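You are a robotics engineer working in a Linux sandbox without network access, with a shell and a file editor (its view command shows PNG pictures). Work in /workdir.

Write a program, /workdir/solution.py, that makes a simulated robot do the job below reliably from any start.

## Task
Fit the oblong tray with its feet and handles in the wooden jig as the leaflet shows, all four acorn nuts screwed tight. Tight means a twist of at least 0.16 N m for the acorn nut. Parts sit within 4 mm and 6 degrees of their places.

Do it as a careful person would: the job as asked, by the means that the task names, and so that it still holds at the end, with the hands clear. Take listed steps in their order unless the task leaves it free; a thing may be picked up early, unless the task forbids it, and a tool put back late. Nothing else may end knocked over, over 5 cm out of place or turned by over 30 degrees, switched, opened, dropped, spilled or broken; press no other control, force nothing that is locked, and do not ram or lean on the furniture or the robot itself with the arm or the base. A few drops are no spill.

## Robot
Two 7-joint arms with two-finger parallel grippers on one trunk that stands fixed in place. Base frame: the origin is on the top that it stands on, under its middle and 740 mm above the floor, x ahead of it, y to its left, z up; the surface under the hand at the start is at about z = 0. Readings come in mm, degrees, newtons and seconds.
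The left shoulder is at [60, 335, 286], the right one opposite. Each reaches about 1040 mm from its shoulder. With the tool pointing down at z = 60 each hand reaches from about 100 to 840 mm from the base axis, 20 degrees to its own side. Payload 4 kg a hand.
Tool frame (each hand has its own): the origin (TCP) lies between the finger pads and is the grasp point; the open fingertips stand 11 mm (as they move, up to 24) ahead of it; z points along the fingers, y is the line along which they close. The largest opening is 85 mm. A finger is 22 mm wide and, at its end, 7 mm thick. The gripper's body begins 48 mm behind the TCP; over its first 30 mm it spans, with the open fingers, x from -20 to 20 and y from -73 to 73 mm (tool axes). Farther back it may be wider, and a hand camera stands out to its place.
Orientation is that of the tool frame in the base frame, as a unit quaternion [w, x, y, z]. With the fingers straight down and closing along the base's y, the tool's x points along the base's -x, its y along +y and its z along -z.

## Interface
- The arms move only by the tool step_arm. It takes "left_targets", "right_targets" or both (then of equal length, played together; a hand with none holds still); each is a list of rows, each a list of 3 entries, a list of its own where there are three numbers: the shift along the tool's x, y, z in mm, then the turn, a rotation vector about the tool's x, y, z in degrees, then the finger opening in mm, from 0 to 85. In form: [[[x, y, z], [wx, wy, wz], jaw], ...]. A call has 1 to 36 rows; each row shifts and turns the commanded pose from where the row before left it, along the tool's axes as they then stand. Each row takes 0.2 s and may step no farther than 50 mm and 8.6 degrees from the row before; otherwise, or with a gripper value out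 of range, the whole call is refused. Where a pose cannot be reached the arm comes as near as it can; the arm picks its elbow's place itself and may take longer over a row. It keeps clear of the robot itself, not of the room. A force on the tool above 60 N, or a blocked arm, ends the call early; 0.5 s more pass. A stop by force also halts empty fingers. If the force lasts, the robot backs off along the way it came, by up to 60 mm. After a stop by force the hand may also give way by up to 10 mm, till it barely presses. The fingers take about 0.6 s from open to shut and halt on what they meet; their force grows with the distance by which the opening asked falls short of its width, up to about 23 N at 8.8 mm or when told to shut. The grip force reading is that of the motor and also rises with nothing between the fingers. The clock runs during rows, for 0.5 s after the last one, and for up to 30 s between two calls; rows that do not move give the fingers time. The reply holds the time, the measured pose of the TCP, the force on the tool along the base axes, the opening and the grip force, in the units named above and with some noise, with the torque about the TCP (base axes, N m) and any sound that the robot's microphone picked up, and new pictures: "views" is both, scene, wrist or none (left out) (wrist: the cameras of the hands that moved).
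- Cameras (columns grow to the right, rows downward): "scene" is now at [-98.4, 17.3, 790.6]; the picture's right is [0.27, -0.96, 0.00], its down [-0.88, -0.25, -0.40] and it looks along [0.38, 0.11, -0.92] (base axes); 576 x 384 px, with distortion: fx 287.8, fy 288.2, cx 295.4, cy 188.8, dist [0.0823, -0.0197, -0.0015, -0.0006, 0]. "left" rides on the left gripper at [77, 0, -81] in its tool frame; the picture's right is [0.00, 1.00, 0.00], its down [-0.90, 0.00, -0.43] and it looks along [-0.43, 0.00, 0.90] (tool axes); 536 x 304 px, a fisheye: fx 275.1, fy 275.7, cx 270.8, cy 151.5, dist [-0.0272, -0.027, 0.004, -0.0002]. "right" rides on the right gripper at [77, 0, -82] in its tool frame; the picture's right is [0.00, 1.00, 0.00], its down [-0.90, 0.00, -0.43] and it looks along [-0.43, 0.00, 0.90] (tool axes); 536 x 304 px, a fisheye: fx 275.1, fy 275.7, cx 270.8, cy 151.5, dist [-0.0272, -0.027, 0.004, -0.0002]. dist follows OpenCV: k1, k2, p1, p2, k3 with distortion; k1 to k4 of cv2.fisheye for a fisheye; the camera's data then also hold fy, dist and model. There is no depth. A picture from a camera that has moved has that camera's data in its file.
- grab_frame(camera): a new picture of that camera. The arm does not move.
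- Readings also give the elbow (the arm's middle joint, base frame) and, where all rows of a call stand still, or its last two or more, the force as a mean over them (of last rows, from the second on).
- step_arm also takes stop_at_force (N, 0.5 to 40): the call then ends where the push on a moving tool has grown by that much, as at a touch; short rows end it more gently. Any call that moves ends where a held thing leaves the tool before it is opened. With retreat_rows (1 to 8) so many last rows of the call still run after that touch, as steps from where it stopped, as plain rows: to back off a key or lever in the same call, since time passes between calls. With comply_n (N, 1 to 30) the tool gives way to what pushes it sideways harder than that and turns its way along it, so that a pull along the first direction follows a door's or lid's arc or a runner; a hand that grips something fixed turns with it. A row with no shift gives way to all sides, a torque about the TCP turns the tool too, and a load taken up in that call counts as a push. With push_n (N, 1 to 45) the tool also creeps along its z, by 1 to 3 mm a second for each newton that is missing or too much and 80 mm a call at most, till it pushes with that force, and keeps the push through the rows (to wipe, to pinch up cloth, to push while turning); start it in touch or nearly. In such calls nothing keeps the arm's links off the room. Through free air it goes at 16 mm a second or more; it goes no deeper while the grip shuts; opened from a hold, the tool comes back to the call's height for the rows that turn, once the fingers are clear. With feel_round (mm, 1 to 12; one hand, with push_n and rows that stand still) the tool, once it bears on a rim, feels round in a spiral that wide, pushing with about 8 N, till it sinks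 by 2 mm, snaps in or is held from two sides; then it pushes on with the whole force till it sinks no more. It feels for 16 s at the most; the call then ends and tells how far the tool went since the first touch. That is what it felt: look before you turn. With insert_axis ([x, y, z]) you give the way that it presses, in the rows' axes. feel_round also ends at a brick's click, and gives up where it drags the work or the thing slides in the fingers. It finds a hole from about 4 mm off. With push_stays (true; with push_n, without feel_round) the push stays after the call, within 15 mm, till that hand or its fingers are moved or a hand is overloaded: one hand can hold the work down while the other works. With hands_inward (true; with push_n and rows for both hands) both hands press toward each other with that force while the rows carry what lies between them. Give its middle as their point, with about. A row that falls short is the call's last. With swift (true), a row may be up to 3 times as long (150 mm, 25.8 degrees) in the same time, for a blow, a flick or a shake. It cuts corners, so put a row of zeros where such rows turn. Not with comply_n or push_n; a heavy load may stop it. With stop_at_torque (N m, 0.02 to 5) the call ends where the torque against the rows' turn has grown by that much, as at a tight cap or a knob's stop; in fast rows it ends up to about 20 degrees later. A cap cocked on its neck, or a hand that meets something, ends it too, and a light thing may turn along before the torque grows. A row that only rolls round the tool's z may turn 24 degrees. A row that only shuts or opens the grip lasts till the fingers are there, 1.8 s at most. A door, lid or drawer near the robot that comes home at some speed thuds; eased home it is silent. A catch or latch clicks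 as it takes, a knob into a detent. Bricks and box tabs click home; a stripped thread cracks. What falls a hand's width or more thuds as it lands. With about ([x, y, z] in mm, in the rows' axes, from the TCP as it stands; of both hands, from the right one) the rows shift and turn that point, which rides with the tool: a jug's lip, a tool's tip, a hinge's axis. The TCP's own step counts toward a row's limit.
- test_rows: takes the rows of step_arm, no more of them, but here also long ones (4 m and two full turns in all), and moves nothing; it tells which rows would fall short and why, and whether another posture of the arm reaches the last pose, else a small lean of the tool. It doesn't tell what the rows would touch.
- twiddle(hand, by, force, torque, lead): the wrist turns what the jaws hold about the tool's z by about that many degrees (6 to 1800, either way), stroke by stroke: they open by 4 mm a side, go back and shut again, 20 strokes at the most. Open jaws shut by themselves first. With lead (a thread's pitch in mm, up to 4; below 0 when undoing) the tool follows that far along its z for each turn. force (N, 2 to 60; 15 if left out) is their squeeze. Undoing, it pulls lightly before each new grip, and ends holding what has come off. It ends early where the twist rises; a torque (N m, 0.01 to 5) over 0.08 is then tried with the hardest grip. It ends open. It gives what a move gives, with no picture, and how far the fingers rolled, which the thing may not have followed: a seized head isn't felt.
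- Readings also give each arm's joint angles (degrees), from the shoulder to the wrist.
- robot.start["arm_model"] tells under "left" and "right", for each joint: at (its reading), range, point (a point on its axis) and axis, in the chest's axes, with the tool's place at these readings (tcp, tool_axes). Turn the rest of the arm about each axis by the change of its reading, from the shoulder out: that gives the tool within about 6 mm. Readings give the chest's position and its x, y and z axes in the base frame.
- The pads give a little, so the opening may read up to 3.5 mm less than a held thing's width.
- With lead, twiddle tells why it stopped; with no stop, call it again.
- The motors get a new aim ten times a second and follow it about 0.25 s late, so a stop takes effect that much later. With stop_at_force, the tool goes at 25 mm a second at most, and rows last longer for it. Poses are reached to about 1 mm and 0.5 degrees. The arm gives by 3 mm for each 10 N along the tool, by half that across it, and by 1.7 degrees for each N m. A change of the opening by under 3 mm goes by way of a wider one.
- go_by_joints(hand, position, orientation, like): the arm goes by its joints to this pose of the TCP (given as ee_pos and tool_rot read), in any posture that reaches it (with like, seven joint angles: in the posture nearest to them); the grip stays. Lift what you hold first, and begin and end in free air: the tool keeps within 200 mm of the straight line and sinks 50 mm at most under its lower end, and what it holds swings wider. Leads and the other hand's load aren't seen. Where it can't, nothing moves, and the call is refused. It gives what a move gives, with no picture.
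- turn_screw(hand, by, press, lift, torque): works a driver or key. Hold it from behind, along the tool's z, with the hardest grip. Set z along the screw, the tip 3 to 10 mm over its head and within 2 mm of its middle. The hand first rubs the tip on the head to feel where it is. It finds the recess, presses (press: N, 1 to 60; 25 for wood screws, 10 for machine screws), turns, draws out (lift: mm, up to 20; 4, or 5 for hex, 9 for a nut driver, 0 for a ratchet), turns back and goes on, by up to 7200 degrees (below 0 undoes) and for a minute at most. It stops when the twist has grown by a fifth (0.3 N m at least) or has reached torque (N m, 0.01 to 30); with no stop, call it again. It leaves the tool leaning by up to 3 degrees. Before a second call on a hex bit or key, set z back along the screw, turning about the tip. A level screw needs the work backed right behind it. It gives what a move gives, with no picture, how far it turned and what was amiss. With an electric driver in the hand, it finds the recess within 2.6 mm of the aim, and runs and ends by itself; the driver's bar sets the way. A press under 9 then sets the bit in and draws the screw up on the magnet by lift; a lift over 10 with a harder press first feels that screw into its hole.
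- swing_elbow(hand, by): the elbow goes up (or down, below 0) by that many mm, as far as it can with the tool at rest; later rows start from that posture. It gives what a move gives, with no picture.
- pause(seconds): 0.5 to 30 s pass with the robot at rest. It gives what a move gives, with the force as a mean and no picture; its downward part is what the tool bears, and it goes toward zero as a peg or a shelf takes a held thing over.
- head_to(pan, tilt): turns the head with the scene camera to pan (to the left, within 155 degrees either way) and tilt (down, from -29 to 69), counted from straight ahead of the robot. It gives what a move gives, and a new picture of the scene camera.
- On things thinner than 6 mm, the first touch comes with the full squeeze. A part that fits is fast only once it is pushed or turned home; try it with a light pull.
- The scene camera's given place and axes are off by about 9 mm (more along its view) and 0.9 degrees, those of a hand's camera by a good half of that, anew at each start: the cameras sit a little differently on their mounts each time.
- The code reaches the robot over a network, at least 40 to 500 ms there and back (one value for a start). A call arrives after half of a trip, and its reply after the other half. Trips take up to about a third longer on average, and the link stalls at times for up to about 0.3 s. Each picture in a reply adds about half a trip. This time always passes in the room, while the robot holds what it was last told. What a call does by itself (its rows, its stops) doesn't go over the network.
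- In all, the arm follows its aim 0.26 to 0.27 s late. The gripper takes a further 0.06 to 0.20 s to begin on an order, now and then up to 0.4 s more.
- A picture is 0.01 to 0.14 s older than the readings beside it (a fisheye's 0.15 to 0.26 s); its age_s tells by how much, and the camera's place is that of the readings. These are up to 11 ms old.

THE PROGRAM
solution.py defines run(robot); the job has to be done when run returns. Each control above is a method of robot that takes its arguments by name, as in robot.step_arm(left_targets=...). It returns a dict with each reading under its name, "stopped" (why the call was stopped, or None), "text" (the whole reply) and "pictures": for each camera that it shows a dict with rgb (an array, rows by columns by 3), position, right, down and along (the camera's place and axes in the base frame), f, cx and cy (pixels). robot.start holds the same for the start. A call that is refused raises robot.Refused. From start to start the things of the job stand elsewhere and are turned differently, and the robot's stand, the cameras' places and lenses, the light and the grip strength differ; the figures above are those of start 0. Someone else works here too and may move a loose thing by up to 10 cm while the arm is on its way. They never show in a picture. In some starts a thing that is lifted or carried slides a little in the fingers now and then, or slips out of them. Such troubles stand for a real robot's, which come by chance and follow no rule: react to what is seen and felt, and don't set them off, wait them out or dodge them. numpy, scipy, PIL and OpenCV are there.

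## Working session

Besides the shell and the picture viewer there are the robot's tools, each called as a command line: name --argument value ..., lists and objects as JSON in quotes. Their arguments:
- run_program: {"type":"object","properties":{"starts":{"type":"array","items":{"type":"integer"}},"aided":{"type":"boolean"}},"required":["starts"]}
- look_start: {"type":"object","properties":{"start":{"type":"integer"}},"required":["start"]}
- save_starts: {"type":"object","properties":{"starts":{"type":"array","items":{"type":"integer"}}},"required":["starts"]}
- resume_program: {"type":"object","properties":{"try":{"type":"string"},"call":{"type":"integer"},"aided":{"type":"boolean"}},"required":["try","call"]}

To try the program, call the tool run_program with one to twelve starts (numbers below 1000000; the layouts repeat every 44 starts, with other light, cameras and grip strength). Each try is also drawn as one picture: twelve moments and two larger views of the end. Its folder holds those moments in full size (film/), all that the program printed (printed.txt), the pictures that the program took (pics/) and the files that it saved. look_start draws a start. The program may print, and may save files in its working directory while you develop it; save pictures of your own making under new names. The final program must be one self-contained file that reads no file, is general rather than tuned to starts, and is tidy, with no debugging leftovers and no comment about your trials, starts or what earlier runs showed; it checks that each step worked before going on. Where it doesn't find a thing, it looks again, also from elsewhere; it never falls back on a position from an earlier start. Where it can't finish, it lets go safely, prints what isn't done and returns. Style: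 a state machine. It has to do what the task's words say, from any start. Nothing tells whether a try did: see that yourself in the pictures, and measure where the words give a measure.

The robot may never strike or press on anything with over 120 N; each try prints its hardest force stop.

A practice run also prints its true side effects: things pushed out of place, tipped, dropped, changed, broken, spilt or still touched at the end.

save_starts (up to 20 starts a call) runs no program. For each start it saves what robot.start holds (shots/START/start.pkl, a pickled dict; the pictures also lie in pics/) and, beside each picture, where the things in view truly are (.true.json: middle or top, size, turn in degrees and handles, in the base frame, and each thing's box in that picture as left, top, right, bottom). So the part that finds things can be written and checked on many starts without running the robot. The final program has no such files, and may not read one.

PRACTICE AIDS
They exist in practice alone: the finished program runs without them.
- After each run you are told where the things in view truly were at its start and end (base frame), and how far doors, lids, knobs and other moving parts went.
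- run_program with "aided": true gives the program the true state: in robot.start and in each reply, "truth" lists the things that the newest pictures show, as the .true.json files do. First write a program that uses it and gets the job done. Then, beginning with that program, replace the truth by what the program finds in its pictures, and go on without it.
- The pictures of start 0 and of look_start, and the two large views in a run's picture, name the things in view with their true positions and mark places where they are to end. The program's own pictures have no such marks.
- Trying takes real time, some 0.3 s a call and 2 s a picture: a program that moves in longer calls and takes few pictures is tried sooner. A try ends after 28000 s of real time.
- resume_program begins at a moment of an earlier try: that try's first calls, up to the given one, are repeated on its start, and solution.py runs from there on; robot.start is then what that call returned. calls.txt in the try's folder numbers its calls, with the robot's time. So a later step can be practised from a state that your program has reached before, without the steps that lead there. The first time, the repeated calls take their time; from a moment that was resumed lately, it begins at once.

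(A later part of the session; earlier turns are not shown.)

```bash
cd /workdir; cat src/a_head.py src/b_shapes.py src/g_bench.py src/h_plan.py
```

```text
"""Fits the footed tray together in its jig: four feet, the tray, two handles, four acorn nuts.

Lengths are in mm and angles in degrees.  A pose is a 4 x 4 matrix in the base frame.
"""
import itertools
from collections import Counter
from contextlib import suppress
from dataclasses import dataclass, field
from functools import cached_property, lru_cache

import cv2
import numpy as np
from scipy.spatial.distance import cdist
from scipy.spatial.transform import Rotation


# ---------------------------------------------------------------- poses

def vec(*values):
    return np.array(values, float)


def shift(x=0.0, y=0.0, z=0.0):
    pose = np.eye(4)
    pose[:3, 3] = x, y, z
    return pose


def turn(x=0.0, y=0.0, z=0.0):
    """A turn about the origin, given as a rotation vector."""
    pose = np.eye(4)
    pose[:3, :3] = cv2.Rodrigues(np.radians(vec(x, y, z)))[0]
    return pose


def upright(x, y, z=0.0, yaw=0.0):
    return shift(x, y, z) @ turn(z=yaw)


def inverse(pose):
    result = np.eye(4)
    result[:3, :3] = pose[:3, :3].T
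    result[:3, 3] = -pose[:3, :3].T @ pose[:3, 3]
    return result


def carry(pose, points):
    """The points of a pose's own frame, in the frame that the pose is given in."""
    return np.asarray(points, float) @ pose[:3, :3].T + pose[:3, 3]


def nudged(pose, twist):
    """The pose, shifted by twist[:3] and turned about its own origin by twist[3:], on the outer axes."""
    result = turn(*twist[3:]) @ pose
    result[:3, 3] = pose[:3, 3] + twist[:3]
    return result


def twist_between(start, end):
    """The twist that nudges one pose into the other."""
    rotation = Rotation.from_matrix(end[:3, :3] @ start[:3, :3].T)
    return np.r_[end[:3, 3] - start[:3, 3], rotation.as_rotvec(degrees=True)]


def gap(one, other):
    """How far apart two poses are: distance and angle."""
    twist = twist_between(one, other)
    return np.linalg.norm(twist[:3]), np.linalg.norm(twist[3:])


def place(pose):
    return pose[:3, 3].copy()


def yaw_of(pose):
    return np.degrees(np.arctan2(pose[1, 0], pose[0, 0]))


def tilt_of(pose):
    return np.degrees(np.arccos(np.clip(pose[2, 2], -1, 1)))


def apart(one, other):
    """The level distance between two poses."""
    return np.linalg.norm(one[:2, 3] - other[:2, 3])


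def unit(vectors):
    return vectors / (np.linalg.norm(vectors, axis=-1, keepdims=True) + 1e-12)


# ---------------------------------------------------------------- the things of the job

def lathe(profile, count=24):
    """Points on a solid of revolution about z, from its (radius, height) profile."""
    angles = np.linspace(0, 2 * np.pi, count, endpoint=False)
    return np.array([(r * np.cos(a), r * np.sin(a), z) for r, z in profile for a in angles])


def box(xs, ys, zs):
    return np.array(list(itertools.product(xs, ys, zs)), float)


def oval(half_length, half_width, z, count=96):
    """The tray's outline, a superellipse."""
    angles = np.linspace(0, 2 * np.pi, count, endpoint=False)
    cos, sin = np.cos(angles), np.sin(angles)
    radius = (cos ** 4 + sin ** 4) ** -0.25
    return np.c_[half_length * radius * cos, half_width * radius * sin, np.full(count, float(z))]


def rod(start, end, radius):
    ball = lathe([(radius * np.cos(a), radius * np.sin(a)) for a in np.radians([-70, -35, 0, 35, 70])], 10)
    return np.vstack([ball + start, ball + end])


SHEET = shift(0, -27, 132.5) @ turn(x=-27.5)    # the middle of the leaflet's printed side, which leans back
SHEET_HALF = vec(210, 149.4)


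def sheet_points(xs, heights):
    return carry(SHEET, box(xs, (0,), (vec(*heights) / SHEET[2, 3] - 1) * SHEET_HALF[1]))


JIG_HALF = (135.0, 80.0)
JIG_TOP = 18.0
JIG_EDGE = 16.4     # where the bevelled edges show
POCKET_HALF = 12.0
POCKET_FLOOR = 11.0
STUD_X, STUD_Y = 102.0, 52.0
STUDS = [(i * STUD_X, j * STUD_Y) for i in (1, -1) for j in (1, -1)]

# Each shape is a list of convex pieces, with the origin in the middle of its underside.
SHAPES = {
    'foot': [box((-10.9, 10.9), (-10.9, 10.9), (0, 7.3)),
             lathe([(8, 7), (11.2, 10.5), (11.4, 19), (9.6, 22.5), (6.5, 24.5)]),
             lathe([(6.5, 25), (11.1, 29), (11.1, 31)]),
             lathe([(2.55, 31), (2.55, 46), (1.7, 47)], 12)],
    'nut': [lathe([(9.3, 0), (11.8, 6.1), (11.5, 16.6), (9.5, 21.2), (6.8, 25.1), (1.5, 29)])],
    'handle': [np.vstack([lathe([(10, 0), (10, 3)]) + (0, side * STUD_Y, 0) for side in (1, -1)]),
               lathe([(5.8, -10), (5.8, 10)])[:, [0, 2, 1]] + (0, 0, 44.5)]
              + [rod((0, side * y0, z0), (0, side * y1, z1), radius)
                 for side in (1, -1)
                 for y0, z0, y1, z1, radius in ((17, 3, 17, 5, 5), (17, 5, 21, 32, 3), (21, 32, 17, 42, 3.5),
                                                (17, 42, 10, 44.5, 4))],
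    'tray': [np.vstack([oval(149.1, 99.6, 23.2), oval(136, 87, 0)])],
    'holes': [box((-STUD_X, STUD_X), (-STUD_Y, STUD_Y), (1.5,))],
    'leaflet': [np.vstack([sheet_points((-210, 210), (0, 265)), box((-210, 210), (96,), (0,))])],
    'jig': [box((-JIG_HALF[0], JIG_HALF[0]), (-JIG_HALF[1], JIG_HALF[1]), (0, JIG_TOP))],
}


@lru_cache(maxsize=None)
def middle(kind):
    points = np.vstack(SHAPES[kind])
    return (points.min(0) + points.max(0)) / 2


def underside(kind, pose):
    """The height of a thing's lowest point."""
    return carry(pose, np.vstack(SHAPES[kind]))[:, 2].min()


# ---------------------------------------------------------------- what stands where

def block(low, high, frame=np.eye(4)):
    """A box, as the pose of its middle and its half sizes."""
    low, high = vec(*low), vec(*high)
    return frame @ shift(*(low + high) / 2), (high - low) / 2


def rim_block(first, last):
    run = last - first
    half = np.linalg.norm(run) / 2
    frame = upright(*(first + last) / 2, np.degrees(np.arctan2(run[1], run[0]))) @ turn(x=30)
    return block((-half, -1.5, -13), (half, 1.5, 13), frame)


# What the arms keep clear of, with a margin round the leaflet and before the wall.
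BLOCKS = {
    'foot': [block((-11.5, -11.5, 0), (11.5, 11.5, 31.5)), block((-3, -3, 31), (3, 3, 47.5))],
    'nut': [block((-11, -11, 0), (11, 11, 29))],
    'handle': [block((-10, -62, 0), (10, 62, 3.5)), block((-5, -24, 0), (5, 24, 51))],
    'tray': [block((-120, -75, 0), (120, 75, 3))] + [rim_block(*ends) for ends in ring(oval(143, 93.5, 12, 20))],
    'jig': [block((-JIG_HALF[0], -JIG_HALF[1], 0), (*JIG_HALF, JIG_TOP))],
    'leaflet': [block((-228, -14, -150), (228, 40, 165), SHEET), block((-228, 0, 0), (228, 110, 200))],
    'wall': [block((-2000, 5, 0), (2000, 500, 2000))],
    'table': [block((-2000, -2000, -100), (2000, 2000, -2))],
}
WELL_SEEN = 0.55


@dataclass(eq=False)
class Thing:
    kind: str
    pose: np.ndarray
    quality: float = 0.0    # how well it has been seen
    sure: bool = False      # whether it is more than a hint
    tries: int = 0          # how often a hand has gone for it
    set_aside: bool = False

    @property
    def centre(self):
        return carry(self.pose, middle(self.kind))

    @property
    def fallen(self):
        return self.kind != 'tray' and tilt_of(self.pose) > 25

    @property
    def astray(self):
        """Whether it does anything but stand on the table."""
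        return tilt_of(self.pose) > 1 or abs(self.pose[2, 3]) > 1

    def question(self):
        """Makes it a hint again, and one that is sure to be followed up."""
        self.sure, self.quality = False, WELL_SEEN


@dataclass(eq=False)
class Slot:
    """A part's place in the assembly."""
    kind: str
    pose: np.ndarray
    name: str
    filled: bool = False
    tight: bool = False
    tries: int = 0

    @property
    def entry(self):
        """The pose in which its part is let go of."""
        return self.pose @ shift(z=THREAD * (self.kind == 'nut'))

    @property
    def done(self):
        return self.filled and (self.tight or self.kind != 'nut')

    def holds(self, part):
        """Whether a part has come to rest right here; a nut may still stand on the tip of its stud."""
        if part.kind == self.kind == 'nut':
            return apart(part.pose, self.pose) < 6 and part.pose[2, 3] > self.pose[2, 3] - 2 and not part.fallen
        turns = wrapped(yaw_of(part.pose) - yaw_of(self.pose), SYMMETRY[self.kind])
        return (part.kind == self.kind and gap(part.pose, self.pose)[0] < 2.8
                and max(abs(turns), tilt_of(part.pose)) < (7 if self.kind == 'foot' else 2.5))


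SEAT_HEIGHT = {'foot': POCKET_FLOOR, 'tray': 43.0, 'handle': 46.0, 'nut': 49.7}
SYMMETRY = {'foot': 90, 'tray': 180, 'handle': 180, 'nut': 30}
TRAY_FLOOR = 3.0
THREAD = 6.3    # the depth that a nut is screwed down by, at 1 mm a turn


def slots_of(jig):
    """The assembly's places, in the leaflet's order."""
    spots = {'foot': STUDS, 'tray': [(0, 0)], 'handle': [(STUD_X, 0), (-STUD_X, 0)], 'nut': STUDS}
    return [Slot(kind, jig @ shift(x, y, SEAT_HEIGHT[kind]), f'{kind} {number}' if kind != 'tray' else kind)
            for kind in spots for number, (x, y) in enumerate(spots[kind], 1)]


def tray_radius(tray, points, margin=0.0):
    """Under 1 for points above or below the tray, 1 at that margin round its rim."""
    return np.sum((carry(inverse(tray), points)[..., :2] / (150 + margin, 100 + margin)) ** 4, -1) ** 0.25


@dataclass
class Bench:
    top: np.ndarray     # for each cell of the floor plan, how far it lies inside the table's edge
    jig: np.ndarray
    leaflet: np.ndarray
    wall: np.ndarray
    loose: list = field(default_factory=list)
    slots: list = field(default_factory=list)
    doubt: float = 0.0  # added to the margin round the leaflet
    untouched: bool = True

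    def next_slot(self):
        return next((slot for slot in self.slots if not slot.done), None)

    def balance(self):
        """For each kind, by how many the loose parts that are sure outnumber the empty slots."""
        counts = Counter(part.kind for part in self.loose if part.sure)
        counts.subtract(slot.kind for slot in self.slots if not slot.filled)
        return counts

    def missing(self):
        return {kind for kind, count in self.balance().items() if count < 0}

    def small_parts(self):
        return [part for part in self.loose if part.kind != 'tray']

    def parts(self, kind=None):
        """The parts whose places are known, loose or fitted."""
        return [part for part in self.loose + [slot for slot in self.slots if slot.filled] if kind in (None, part.kind)]

    def blocks(self, without=()):
        things = [('table', np.eye(4)), ('wall', self.wall), ('leaflet', self.leaflet), ('jig', self.jig)]
        things += [(part.kind, part.pose) for part in self.parts() if part not in without]
        poses, halves = zip(*[(pose @ frame, half + self.doubt * (kind == 'leaflet'))
                              for kind, pose in things for frame, half in BLOCKS[kind]])
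        return np.array(poses), np.array(halves)

    def over_jig(self, points):
        return np.all(np.abs(carry(inverse(self.jig), points)[..., :2]) < JIG_HALF, -1)

    def level(self, points):
        """The height of what a small part would rest on at these points."""
        heights = np.where(self.over_jig(points), JIG_TOP, 0.0)
        for tray in self.parts('tray'):
            heights = np.where(tray_radius(tray.pose, points) < 0.95, tray.pose[2, 3] + TRAY_FLOOR, heights)
        return heights


# ---------------------------------------------------------------- planning the arms' ways

CAMERA = shift(77, 0, -81.5) @ turn(y=-25.5)    # in the tool frame; it looks along its z
MAST_BEARING = 107.0                            # from a shoulder, inward
CLUTTER = 68.0      # whatever lies about unseen is lower than this
BATCH = 32          # how many poses are checked at once


def stance_of(side, tool):
    """A tool pose in terms that blend well: the wrist's bearing and distance, the tool's height, spin and lean."""
    reach = wrist_of(tool) - SHOULDER[side]
    bearing = np.degrees(np.arctan2(reach[1], reach[0]))
    *_, z, w = Rotation.from_matrix((tool @ DOWN)[:3, :3]).as_quat()
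    yaw = 2 * np.degrees(np.arctan2(z, w))
    lean = twist_between(np.eye(4), turn(z=-yaw) @ tool @ DOWN)[3:5]
    roll = 180 - posture(side, tool)[0][6]
    return vec(bearing, np.hypot(*reach[:2]), tool[2, 3], roll + wrapped(OUTWARD[side] * (yaw - bearing) - roll), *lean)


def tools_at(side, stances):
    """The tool poses for stances, with the wrist kept within the arm's span."""
    bearing, distance, height, spin = stances.T[:4]
    axes = (Rotation.from_euler('z', bearing + OUTWARD[side] * spin, degrees=True)
            * Rotation.from_rotvec(np.c_[stances[:, 4:], 0 * spin], degrees=True)).as_matrix() @ DOWN[:3, :3]
    rise = height - HAND * axes[:, 2, 2] - SHOULDER[side][2]
    distance = np.clip(distance, *(np.sqrt(np.maximum(span ** 2 - rise ** 2, 0)) for span in SPAN))
    reach = np.c_[distance * np.cos(np.radians(bearing)), distance * np.sin(np.radians(bearing)), rise]
    tools = np.tile(np.eye(4), (len(stances), 1, 1))
    tools[:, :3, :3], tools[:, :3, 3] = axes, SHOULDER[side] + reach + HAND * axes[:, :, 2]
    return tools


def travelled(tools):
    """How far along a way each of its poses lies, in rows at full speed."""
    steps = np.linalg.norm(np.diff(tools[:, :3, 3], axis=0), axis=1)
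    turns = Rotation.from_matrix(tools[1:, :3, :3] @ np.swapaxes(tools[:-1, :3, :3], 1, 2)).magnitude()
    return np.r_[0, np.cumsum(np.maximum(steps / 42, np.degrees(turns) / 7.6))]


def sweep(side, stances, pace):
    """Tool poses from the first stance by way of the others, `pace` rows apart."""
    way = [stances[0]]
    for start, end in zip(stances, stances[1:]):
        shares = np.linspace(0, 1, 25)
        run = travelled(tools_at(side, start + (end - start) * shares[:, None]))
        shares = np.interp(np.linspace(0, run[-1], int(np.ceil(run[-1] / pace - 0.01)) + 1), run, shares)
        way += list(start + (end - start) * shares[1:, None])
    return tools_at(side, np.array(way))


def swing(tools, tool):
    """The cost of the turn from one tool pose to each of the others."""
    return 0.15 * Rotation.from_matrix(tools[:, :3, :3] @ tool[:3, :3].T).magnitude()


def strain(side, tools):
    """How near the poses bring the arm to its limits: 0 when at ease, infinite when beyond them."""
    joints = posture(side, tools)[0]
    spare = np.minimum(joints - JOINT_LOW, JOINT_HIGH - joints)[..., [0, 1, 4, 5, 6]].min(-1)
    span = np.linalg.norm(wrist_of(tools) - SHOULDER[side], axis=-1)
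    spare = np.minimum(spare, np.minimum(span - SPAN[0], SPAN[1] - span) + 0.01)
    return np.where(spare < 0, np.inf, ramp(spare, 30, 0) ** 2)


@lru_cache(maxsize=None)
def part_balls(kind):
    return np.vstack([carry_balls(frame, balls_in(np.array([-half, half])))
                      for frame, half in ([block((-140, -92, 0), (140, 92, 24))] if kind == 'tray' else BLOCKS[kind])])


@dataclass
class Load:
    """A part in the fingers."""
    kind: str
    pose: np.ndarray    # in the tool frame
    width: float


def tool_balls(jaw, load=None):
    """Balls on the tool: the hand and what it holds."""
    balls = hand_balls(round(jaw))
    return np.vstack([balls, carry_balls(load.pose, part_balls(load.kind))]) if load else balls


def lowest(tool, balls):
    return np.min(carry_balls(tool, balls) @ (0, 0, 1, -1))


def clearance(balls, others):
    return np.min(cdist(balls[:, :3], others[:, :3]) - balls[:, 3:] - others[:, 3])


class Space:
    """The room that one arm has to move in."""

    def __init__(self, side, blocks, robot_balls):
        self.side, self.robot_balls = side, robot_balls
        self.frames, self.halves = blocks

    def to_blocks(self, balls, chosen=slice(None), skim=False):
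        """From each ball to each block; with `skim`, a fingertip that stays above a block counts as well clear."""
        frames, halves = self.frames[chosen], self.halves[chosen]
        axes, radii = frames[:, :3, :3], balls[..., 3:]
        origins = (frames[:, None, :3, 3] @ axes)[:, 0]
        local = (balls[..., :3] @ np.hstack(axes)).reshape(balls.shape[:-1] + (-1, 3)) - origins
        beyond = np.maximum(np.abs(local) - halves, 0)
        distances = np.sqrt(np.einsum('...k,...k', beyond, beyond)) - radii
        return distances + 9 * ((beyond[..., 2] > radii + 0.5) & (radii < 5)) if skim else distances

    def room(self, tools, balls, skim=False):
        """For each tool pose, the least distance from the arm, with these balls on its tool, to anything else."""
        if len(tools) > BATCH:
            return np.concatenate([self.room(tools[n:n + BATCH], balls, skim) for n in range(0, len(tools), BATCH)])
        hand = carry_balls(tools, balls)
        links = link_balls(self.side, posture(self.side, tools)[1], wrist_of(tools))
        near = self.to_blocks(np.c_[tools[:, :3, 3], np.full(len(tools), 280)]).min(0) < 0
        large = self.halves.max(1) > 150
        outer = np.concatenate([hand, links[:, 9:]], 1)
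        between = cdist(outer[..., :3].reshape(-1, 3), self.robot_balls[:, :3]) - self.robot_balls[:, 3]
        return np.min([self.to_blocks(hand, near | large, skim).min((1, 2)),
                       self.to_blocks(links[:, 3:], large).min((1, 2)),
                       np.min(between.min(1).reshape(outer.shape[:2]) - outer[..., 3], 1)], 0)

    def cost(self, stops, balls):
        """How awkward each candidate is, infinite if it can't be done; stops[n, k] is its k-th pose."""
        costs = strain(self.side, stops).max(1)
        able = np.isfinite(costs)
        if able.any():
            room = self.room(stops[able].reshape(-1, 4, 4), balls, skim=True).reshape(-1, stops.shape[1]).min(1)
            costs[able] += np.where(room < 0.5, np.inf, 3 * ramp(room, 9, 0) ** 2)
        return costs

    def blindness(self, tools, target):
        """For each tool pose, 1 if something stands between its camera and the target, else 0."""
        sight = balls_along((tools @ CAMERA)[..., :3, 3], target, 6, 12)[..., :-1, :]
        near = self.to_blocks(np.r_[target, 250]) < 0
        return 1.0 * (self.to_blocks(sight, near).min((-2, -1)) < 0)

    def passable(self, stances, balls, needed):
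        tools = sweep(self.side, stances, 0.3)
        joints = posture(self.side, tools)[0]
        low, high = np.minimum(JOINT_LOW - 3, joints[0] - 1), np.maximum(JOINT_HIGH + 3, joints[0] + 1)
        return (np.all((joints > low) & (joints < high)) and np.all(np.abs(np.diff(joints, axis=0)) < 25)
                and self.room(tools, balls).min() > needed)

    def detours(self, first, last, level):
        """Stances to pass between two others: none, nearer in or further out, or tucked in past the camera's mast."""
        yield []
        for distance in (420, 560, 330):
            yield [vec(stance[0], distance, *stance[2:4], *stance[4:] * level) for stance in (first, last)]
        inward = -OUTWARD[self.side]
        behind = [inward * stance[0] > MAST_BEARING for stance in (first, last)]
        for spin in (90, 270) if behind[0] != behind[1] and not level else ():
            yield [vec(inward * (MAST_BEARING + (33 if end else -40)), 220, 200, spin, 0, 0) for end in behind]

    def way_out(self, tool, balls, height):
        """The stance to which the tool can rise, straight up or along its fingers, to clear that height; or None."""
        stance, rise = stance_of(self.side, tool), max(0, height - lowest(tool, balls))
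        needed = min(0.5, self.room(tool[None], balls)[0] - 1.5)
        ends = stance + (0, 0, rise, 0, 0, 0), stance_of(self.side, tool @ shift(z=rise / min(tool[2, 2], -0.5)))
        return next((end for end in ends if self.passable([stance, end], balls, needed)), None)

    def routes(self, start, end, balls, level):
        """Free routes between two tool poses, as stances: up, across and down; `level` keeps the tool's lean."""
        least = min(1, self.room(start[None], balls)[0] - 1.5)
        for lift in (0, 45, 110) if level else (0, 45, 110, 200, 300):
            first, last = (self.way_out(tool, balls, CLUTTER + lift) for tool in (start, end))
            if first is None or last is None:
                return
            tops = self.room(tools_at(self.side, np.array([first, last])), balls)
            for detour in self.detours(first, last, level):
                if self.passable([first, *detour, last], balls, np.clip(tops.min() - 1, least, 8)):
                    yield [stance_of(self.side, start), first, *detour, last, stance_of(self.side, end)]

    def bears(self, tools, elbows, load=None):
        """Whether the arm, with its elbow there, keeps off the room, and well off a tray that it carries."""
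        links = link_balls(self.side, elbows, wrist_of(tools))
        room = self.to_blocks(links[:, 3:], self.halves.max(1) > 150).min((1, 2))
        if room.min() < min(4, room[0] - 1.5):
            return False
        if load is not None and load.kind == 'tray':
            rims = carry_balls(tools @ load.pose, np.c_[oval(143, 94, 12, 24), np.full(24, 14)])
            room = vec(*[clearance(rim, own[:13]) for rim, own in zip(rims, links)])
            return room.min() > min(35, room[0] - 3, room[-1] - 3)
        return True

    def ways(self, joints, start, end, jaw, load=None):
        """Free ways from a posture to a tool pose: the rows' poses, and the joints at the end."""
        tray = load is not None and load.kind == 'tray'
        for route in itertools.islice(self.routes(start, end, tool_balls(jaw, load), tray), 8):
            way = np.array([start, *sweep(self.side, route, 0.5 if tray else 1)[1:-1], end])
            elbows, final = trace(self.side, joints, way)
            if self.bears(way, elbows, load):
                yield list(way[1:]), final


def viewpoints(target, distances, yaws, elevations=(64.5, 52, 77, 40)):
    """Tool poses whose camera looks at the target, and how far each is from the first choices."""
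    choices = list(itertools.product(enumerate(distances), enumerate(elevations), yaws))
    tools = [shift(*target) @ turn(z=yaw) @ turn(y=elevation - 90) @ DOWN @ shift(z=-distance) @ inverse(CAMERA)
             for (_, distance), (_, elevation), yaw in choices]
    return np.array(tools), np.array([0.8 * far + 0.5 * steep for (far, _), (steep, _), _ in choices])
```

```bash
cd /workdir; cat src/i_arm.py src/j_grasp.py src/l_motion.py
```

```text
# ---------------------------------------------------------------- moving the arms

class Mishap(Exception):
    """A step that didn't work out; its text says why."""


class NoWay(Mishap):
    """An arm can't get somewhere; it hasn't set out."""


def line(start, end, step, turn_step=7.6):
    """Poses on the straight way to the end, at most `step` and `turn_step` apart."""
    distance, angle = gap(start, end)
    count = int(np.ceil(max(distance / step, angle / turn_step, 1e-3)))
    twist = twist_between(start, end)
    return [nudged(start, twist * (n + 1) / count) for n in range(count)]


def rows_of(start, poses, jaws):
    rows = []
    for before, after, jaw in zip([start, *poses], poses, jaws):
        twist = twist_between(np.eye(4), inverse(before) @ after).round(4)
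        rows.append([twist[:3].tolist(), twist[3:].tolist(), float(jaw)])
    return rows


class Arm:
    """One arm: `aim` is where it settles for what it was last told, `load` the part in its fingers."""

    def __init__(self, rig, side):
        self.rig, self.side = rig, side
        self.aim, self.jaw, self.load = self.tool, min(self.width, OPEN), None
        self.samples = 0
        self.home = shift(300, 305 * OUTWARD[side], 830) @ turn(y=-35) @ turn(z=180) @ DOWN @ shift(z=HAND)

    def read(self, name):
        return self.rig.reading[f'{self.side}_{name}']

    @property
    def tool(self):
        w, *xyz = self.read('tool_rot')
        pose = shift(*self.read('ee_pos'))
        pose[:3, :3] = Rotation.from_quat([*xyz, w]).as_matrix()
        return pose

    @property
    def width(self):
        return float(np.clip(self.read('gripper_width'), 0, OPEN))

    @property
    def joints(self):
        return vec(*self.read('joint angles'))

    @property
    def resting(self):
        return gap(self.aim, self.home)[0] < 30

    @property
    def holding(self):
        return self.load is not None and self.width > max(0.35 * self.load.width, self.load.width - 12)

    def links(self):
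        return link_balls(self.side, vec(*self.read('elbow')), wrist_of(self.tool))

    def resume(self):
        """Takes up the measured pose as the aim, after a call that didn't end where it was told."""
        self.aim, self.samples = self.tool, 0

    def play(self, poses, jaws=None, **options):
        """Runs through the poses, a row each; returns why it stopped early, or None."""
        jaws = [self.jaw] * len(poses) if jaws is None else jaws
        for first in range(0, len(poses), 36):
            chunk = poses[first:first + 36]
            rows = rows_of(self.aim, chunk, jaws[first:])
            reply = self.rig.call('step_arm', **{f'{self.side}_targets': rows}, **options)
            distance, angle = gap(self.aim, chunk[-1])
            self.aim, self.jaw = chunk[-1], rows[-1][2]
            short = any('out of reach' in key for key in reply)
            if reply['stopped'] or short or 'push_n' in options:
                self.resume()
                if self.load and not self.holding:
                    raise Mishap(f'the {self.load.kind} has slipped out of the fingers')
                return reply['stopped'] or ('out of reach' if short else None)
            if 'stop_at_torque' in options:
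                return None
            self.samples = 1 if distance > 45 or angle > 15 else min(self.samples + 1, 3)
        self.aim = nudged(self.aim, twist_between(self.aim, self.tool) / self.samples)
        return None

    def glide(self, end, step=20.0, **options):
        return self.play(line(self.aim, end, step, min(7.6, step / 2)), **options)

    def move(self, end, step=20.0, **options):
        """A glide that has to get to its end."""
        stop = self.glide(end, step, **options)
        if stop:
            raise Mishap(f'the {self.side} arm was stopped: {stop}')

    def grip(self, jaw):
        self.rig.call('step_arm', **{f'{self.side}_targets': rows_of(self.aim, [self.aim], [jaw])})
        self.jaw = jaw

    def manages(self, poses):
        """Whether the robot itself expects to follow these poses."""
        poses = poses[::-1][::(len(poses) - 1) // 36 + 1][::-1]
        reply = self.rig.call('test_rows', **{f'{self.side}_targets': rows_of(self.aim, poses, [self.jaw] * 36)})
        return not any('fall short' in key for key in reply)

    def raise_elbow(self):
        """Brings the elbow back to the top of its swing, where the plans expect it."""
        best = posture(self.side, self.tool)[1]
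        if np.linalg.norm(best - self.read('elbow')) > 60:
            self.rig.call('swing_elbow', hand=self.side, by=float(best[2] - self.read('elbow')[2]))

    def unwind(self):
        """From any posture in free air: up, and by the joints to the resting place."""
        stance = stance_of(self.side, self.tool)
        self.glide(tools_at(self.side, np.array([[*stance[:2], max(stance[2], 380), *stance[3:]]]))[0], 35)
        x, y, z, w = Rotation.from_matrix(self.home[:3, :3]).as_quat().tolist()
        self.rig.call('go_by_joints', hand=self.side, position=place(self.home).tolist(), orientation=[w, x, y, z],
                      like=posture(self.side, self.home)[0].tolist())
        self.resume()


class Rig:
    """The link to the robot: its latest readings, its arms and its cameras."""

    def __init__(self, robot):
        self.robot, self.reading = robot, dict(robot.start)
        self.arms = [Arm(self, side) for side in SIDES]
        self.cameras = {name: Camera(table_colour(picture)) for name, picture in robot.start['pictures'].items()}

    def call(self, control, **arguments):
        try:
            reply = getattr(self.robot, control)(**arguments)
        except self.robot.Refused as refusal:
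            raise Mishap(f'{control} was refused: {refusal}') from refusal
        self.reading.update(reply)
        return reply

    def other(self, arm):
        return self.arms[arm is self.arms[0]]

    def view_of(self, name, picture):
        balls, blocks = [TRUNK], []
        for arm in self.arms:
            balls.append(arm.links())
            if arm.side == name:
                blocks = [carry(arm.tool, corners) for corners in finger_blocks(arm.width)]
            else:
                balls.append(carry_balls(arm.tool, hand_balls(round(arm.width))))
        return View(picture, self.cameras[name], np.vstack(balls), blocks)

    def look(self, name):
        """A new view from that camera, once the arms have come to rest."""
        self.call('pause', seconds=0.7)
        return self.view_of(name, self.call('grab_frame', camera=name)['pictures'][name])


# ---------------------------------------------------------------- ways to hold the parts

TIP = 24.2      # how far the nearly closed fingertips stand ahead of the TCP
PAD = 11.0      # half a pad's width
HOVER = 60.0    # how far back the hand stops to look before it grips
FIRST_TURN = 48.0       # given to a nut before the fingers first let go of it
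STROKE_OPENING = 31


def pinch(frame, pitch, across, back):
    """The tool pose that closes along the frame's y on the frame's origin, `back` from the fingertips."""
    return frame @ turn(y=pitch) @ DOWN @ shift(-across, 0, back - TIP)


def pinch_down_to(frame, pitch, depth, across=0.0):
    """A pinch whose lowest corner lies `depth` under the frame's origin."""
    sin, cos = np.sin(np.radians(pitch)), np.cos(np.radians(pitch))
    across -= 5 * sin
    return pinch(frame, pitch, across, (depth - PAD * abs(sin) - across * sin) / cos)


@dataclass
class Holds:
    """The ways to hold a part: tool poses in its frame, and how poor each is."""
    tools: np.ndarray
    costs: np.ndarray
    width: float        # what the opening reads with the part held
    opening: float      # before the grip
    release: float      # after it


@lru_cache(maxsize=None)
def holds_of(kind, fallen=False):
    pitches = (0, 10, -10, 20, -20, 30, -30, 40, -40, 50, -50)
    if fallen:
        height, across, back, sizes = {'foot': (22, 3.5, 6.5, (22.5, 42, 40)), 'nut': (17, 3.5, 6.5, (23.5, 42, 40)),
                                       'handle': (31, 7, 4, (50.5, 66, 64))}[kind]
        ways = [(pinch(upright(0, 0, height, yaw), sign * pitch, sign * across * (pitch < 60), back),
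                 abs(pitch - 45) / 15)
                for yaw in range(0, 360, 180 if kind == 'handle' else 15)
                for pitch in (35, 45, 55, 72, 90) for sign in (1, -1)]
    elif kind == 'tray':
        sizes = (3.5, 14, 14)
        ways = [(pinch_down_to(turn(z=side) @ shift(x, -87.7, 6.3) @ turn(x=33) @ upright(0, 0, 11, yaw), pitch, 11),
                 (pitch / 25) ** 2 + (x / 16) ** 2)
                for side in (0, 180) for yaw in (0, 180) for x in (0, 12, -12, 24, -24) for pitch in pitches]
    elif kind == 'handle':
        sizes = (12, 36, 26)
        ways = [(pinch(upright(0, 0, 44.5, yaw), pitch, 0, TIP - 2), (pitch / 35) ** 2)
                for yaw in (90, 270) for pitch in pitches + (60, -60)]
    else:
        height, depth, sizes = {'foot': (22, 13, (22.5, 38, 36)), 'nut': (13, 10, (23.5, 38, 32))}[kind]
        ways = [(pinch_down_to(upright(0, 0, height, yaw), pitch, depth, across), (pitch / 25) ** 2 + (across / 6) ** 2)
                for yaw in range(0, 360, 15) for pitch in pitches
                for across in ((0, 5, -5) if abs(pitch) < 15 else (0,))]
    return Holds(*map(np.array, zip(*ways)), *sizes)


def makeshift_holds(part):
    """Holds that will only do for getting a small part out of a corner: across it from any side, and end to end."""
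    height, width, length = {'foot': (22, 22.5, 47), 'nut': (12, 23.5, 29), 'handle': (31, 50.5, 50)}[part.kind]
    across = [upright(0, 0, height, yaw) for yaw in range(0, 360, 180 if part.kind == 'handle' else 15)]
    endwise = [shift(z=length / 2) @ turn(x=angle) for angle in (90, -90)]
    for frames, size in ((across, width), (endwise, length)):
        choices = list(itertools.product(frames, range(-180, 180, 15), (0, 3.5, -3.5, 7, -7), (2.5, 4, 7)))
        tools = np.array([pinch(*choice) for choice in choices])
        costs = np.array([(side / 7) ** 2 + (4 / back) ** 2 for _, _, side, back in choices])
        corners = box((-PAD, PAD), (-size / 2 - 12, size / 2 + 12), (TIP,))
        heights = (part.pose @ tools)[:, 2] @ np.c_[corners, np.ones(4)].T - underside(part.kind, part.pose)
        clear = (heights.min(1) > 1.2) & (tools[:, 2, 2] < 0.72)
        yield Holds(tools[clear], costs[clear], size, size + 11, size + 11)


def stops_round(tools, back, up):
    """For each tool pose: itself, drawn back along the fingers, and lifted."""
    return np.stack([tools, tools @ shift(z=-back / 2), tools @ shift(z=-back), shift(z=up) @ tools], 1)


def turned_about(pivot, angle):
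    """A turn about the upright through a pose, clockwise as seen from above."""
    return shift(*place(pivot)) @ turn(z=-angle) @ shift(*-place(pivot))


def equivalents(kind, pose):
    return np.array([pose @ turn(z=yaw) for yaw in range(0, 360, SYMMETRY[kind])])


def as_it_lies(kind, pose):
    """A part's pose, turned as it is, on the table with its middle over the origin."""
    return shift(*-carry(pose, middle(kind))[:2], -underside(kind, pose)) @ pose


@dataclass
class Transfer:
    """A way for one arm to take a part to a goal."""
    cost: float
    skew: float         # the share of the cost that is due to a poor hold
    side: str
    holds: Holds
    grasp: np.ndarray   # the tool's pose in the part's frame
    goal: np.ndarray


def place_costs(space, places, release, twist_about=None):
    stops = stops_round(places, 40, 25)
    if twist_about is not None:
        twisted = [turned_about(twist_about, share * FIRST_TURN) @ stops[:, :1] for share in (0.5, 1)]
        stops = np.concatenate([stops, *twisted], 1)
    return space.cost(stops, hand_balls(release))


def transfers(space, part, holds, goals, tool, twist, tried):
    """The best ways for the space's arm, with its tool at `tool`, to take the part to a goal and maybe twist it there.

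    It shuns the tool poses that have been tried before.
    """
    picks = part.pose @ holds.tools
    costs = np.where(picks[:, 2, 2] < -0.45, holds.costs + 4 * np.abs(picks[:, 2, 1]), np.inf)
    upper = np.isfinite(costs)
    if upper.any():
        stops = stops_round(picks[upper], HOVER, 15)
        costs[upper] += (swing(picks[upper], tool) + space.cost(stops, hand_balls(round(holds.opening)))
                         + space.blindness(stops[:, :3], part.centre).sum(1))
    for before in tried:
        costs += 3 * ((np.linalg.norm(picks[:, :3, 3] - place(before), axis=1) < 20) & (swing(picks, before) < 0.06))
    order, found = np.argsort(costs)[:np.count_nonzero(np.isfinite(costs))], []
    for batch in (order[first:first + 24] for first in range(0, len(order), 24)):
        places = (goals[:, None] @ holds.tools[batch]).reshape(-1, 4, 4)
        extra = place_costs(space, places, round(holds.release), goals[0] if twist else None)
        turns = posture(space.side, places)[0] - np.tile(posture(space.side, picks[batch])[0], (len(goals), 1))
        extra += np.abs(turns).max(1) / (100 if part.kind == 'tray' else 700)
        totals = costs[batch] + extra.reshape(len(goals), -1)
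        found += [Transfer(total.min(), holds.costs[n], space.side, holds, holds.tools[n], goals[total.argmin()])
                  for n, total in zip(batch, totals.T) if np.isfinite(total.min())]
        if len(found) >= 30:
            break
    return found


@dataclass
class Stroke:
    """A way to turn a nut beside its handle: the tool rolls to and fro about a pose that closes across the handle."""
    tool: np.ndarray
    first: int
    last: int
    cost: float = 0.0

    def at(self, roll):
        return self.tool @ turn(z=roll)

    def roll_of(self, tool):
        return yaw_of(inverse(self.tool) @ tool)

    def rows(self, start, end):
        """The poses from one roll to another; the first, which hardly moves, gives the fingers time."""
        return [self.at(roll) for roll in np.linspace(start, end, int(np.ceil(abs(end - start) / 23.9)) + 1)]


def strokes(space, nut, tool):
    """The strokes that the space's arm, with its tool at `tool`, has room for."""
    found = []
    outward = stance_of(space.side, nut @ DOWN)[0]
    rolls = ((-47, 47), (-47, 0), (0, 47), (-23, 23))
    for lean, across, (first, last) in itertools.product((0, 3, 6), (90, 270), rolls):
        leaning = turn(z=outward) @ turn(y=-lean) @ turn(z=yaw_of(nut) - outward + across)
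        stroke = Stroke(shift(*carry(nut, (0, 0, 13))) @ leaning @ DOWN @ shift(z=-16), first, last)
        along = np.array([stroke.at(roll) for roll in np.linspace(first, last, 9)])
        stops = np.concatenate([along, along[[0, -1]] @ shift(z=-40)])
        stroke.cost = (space.cost(stops[None], hand_balls(STROKE_OPENING))[0] + swing(along[:1], tool)[0]
                       + lean + 94 / (last - first))
        found.append(stroke)
    return [stroke for stroke in found if np.isfinite(stroke.cost)]


# ---------------------------------------------------------------- getting about the bench

class Motion:
    """Moves the arms about the bench without touching anything; an idle arm waits at its resting place."""

    def __init__(self, rig, bench):
        self.rig, self.bench = rig, bench
        self.looks = []     # the target and the line of sight of each visit
        self.tried = []     # the tool poses at which a hand has gone for a part

    def space(self, arm, without=(), as_it_is=False):
        other = self.rig.other(arm)
        if as_it_is or other.load:
            balls = [carry_balls(other.tool, tool_balls(other.width, other.load)), other.links()]
        else:
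            balls = [carry_balls(other.home, hand_balls(OPEN)),
                     link_balls(other.side, posture(other.side, other.home)[1], wrist_of(other.home))]
        return Space(arm.side, self.bench.blocks(without), np.vstack([TRUNK, np.vstack(balls) + (0, 0, 0, 20)]))

    def travel(self, arm, end, jaw=None):
        jaw = arm.jaw if jaw is None else jaw
        for may_swing in (not arm.load, True):
            if may_swing:
                arm.raise_elbow()
            ways = self.space(arm, as_it_is=True).ways(arm.joints, arm.aim, end, max(jaw, arm.width), arm.load)
            way = next((way for way, _ in itertools.islice(ways, 4) if arm.manages(way)), None)
            if way:
                stop = arm.play(way, [jaw] * len(way))
                if stop:
                    raise Mishap(f'the {arm.side} arm was stopped on its way: {stop}')
                return
        raise NoWay(f'the {arm.side} arm finds no way to {place(end).round()}')

    def allows(self, arm, poses):
        """Whether the arm can follow the poses without its elbow touching anything."""
        poses = np.array([arm.aim, *poses])
        return self.space(arm).bears(poses, trace(arm.side, arm.joints, poses)[0]) and arm.manages(list(poses[1:]))

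    def rest(self, arm):
        if not arm.resting and not arm.load:
            try:
                self.travel(arm, arm.home)
            except NoWay:
                arm.unwind()

    def go(self, arm, end, jaw=None):
        self.rest(self.rig.other(arm))
        self.travel(arm, end, jaw)

    def visit(self, target, distances=(230, 290, 360), arms=None, yaws=range(0, 360, 30)):
        """A view of the target from a free hand's camera.

        If it can, it looks from another side than before, and toward the wall, so that no lamp glares on the metal.
        """
        options = []
        for arm in arms or [arm for arm in self.rig.arms if not arm.load]:
            tools, costs = viewpoints(target, distances, yaws)
            eyes, balls = (tools @ CAMERA)[:, :3, 3], tool_balls(max(arm.jaw, arm.width))
            costs += self.space(arm).cost(tools[:, None], balls + (0, 0, 0, 8))
            costs += swing(tools, arm.aim) + 0.4 * arm.resting
            costs += 2 * ramp(unit(target - eyes) @ self.bench.wall[:3, 1], 0.3, -0.2)
            for before, sight in self.looks[-24:]:
                if np.linalg.norm(before - target) < 40:
                    costs += 2 * ramp(unit(target - eyes) @ sight, 0.75, 1)
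            options += [(cost, arm, tool, eye) for cost, tool, eye in zip(costs, tools, eyes)
                        if np.isfinite(cost) and not behind_leaflet(self.bench.leaflet, eye, target)
                        and lowest(tool, balls) > CLUTTER]
        for _, arm, tool, eye in sorted(options, key=lambda option: option[0])[:12]:
            try:
                self.go(arm, tool)
            except NoWay:
                continue
            self.looks.append((target, unit(target - eye)))
            return self.rig.look(arm.side)
        raise NoWay(f'no hand can look at {target.round()}')

    def rehearse(self, arm, part, transfer):
        """Whether the arm can get through a whole transfer."""
        self.rest(self.rig.other(arm))
        holds = transfer.holds
        pick, put = part.pose @ transfer.grasp, transfer.goal @ transfer.grasp
        load = Load(part.kind, inverse(transfer.grasp), holds.width)
        hover, lifted, over = pick @ shift(z=-HOVER), shift(z=12) @ pick, shift(z=25) @ put
        there, joints = next(self.space(arm).ways(arm.joints, arm.aim, hover, holds.opening), (None, None))
        if not there:
            return False
        joints = trace(arm.side, joints, np.array([pick, lifted]))[1]
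        onward, _ = next(self.space(arm, [part]).ways(joints, lifted, over, holds.width, load), (None, None))
        return bool(onward) and arm.manages([*there, pick, *onward, put])

    def plan(self, part, families, goals, twist=False, most_skew=np.inf):
        """A rehearsed transfer of the part to one of the goals, with a hold of one of the families, or None."""
        options = []
        for arm in self.rig.arms if len(goals) else ():
            space = self.space(arm, [part])
            ways = [transfers(space, part, holds, goals, arm.aim, twist, self.tried) for holds in families]
            ways = sorted((way for way in itertools.chain(*ways) if way.skew <= most_skew), key=lambda way: way.cost)
            if ways:
                options.append((ways[0].cost + 0.4 * arm.resting, arm, ways))
        for _, arm, ways in sorted(options, key=lambda option: option[0]):
            failed = []
            arm.raise_elbow()
            for transfer in ways:
                if len(failed) < 10 and all(gap(transfer.grasp, grasp)[1] > 17 for grasp in failed):
                    if self.rehearse(arm, part, transfer):
                        return transfer
                    failed.append(transfer.grasp)
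        return None

    def free_places(self, kind, near, without=()):
        """Poses on clear table, within easy reach of both arms if there are any such, for setting a part down."""
        points = FLOOR_PLAN[::4, ::4].reshape(-1, 2)
        reach = np.array([np.linalg.norm(points - shoulder[:2], axis=1) for shoulder in SHOULDER.values()])
        scores = np.abs(reach - 500).max(0) + 0.2 * np.linalg.norm(points - near[:2], axis=1)
        ahead = (plan_value(self.bench.top, points) > 90) & (points[:, 0] > 180)
        poses = np.array([upright(*point, 0, yaw) for point in points[ahead][np.argsort(scores[ahead])][:400]
                          for yaw in range(0, 360, 45)])
        x, y, radius = {'tray': (55, 0, 130), 'handle': (0, 30, 70)}.get(kind, (0, 0, 65))
        balls = carry_balls(poses, np.array([(x, y, 15, radius), (-x, -y, 15, radius)]))
        space = self.space(self.rig.arms[0], without)
        clear = ((space.to_blocks(balls, space.frames[:, 2, 3] > 0).min(-1) > 0)
                 & (plan_value(self.bench.top, balls) > radius) & (tray_radius(self.bench.jig, balls[..., :3], 95) > 1))
        chosen = []
        for pose in poses[clear.all(1)]:
            if len(chosen) < 32 and not any(0 < apart(pose, other) < 70 for other in chosen):
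                chosen.append(pose)
        return np.array(chosen).reshape(-1, 4, 4)
```

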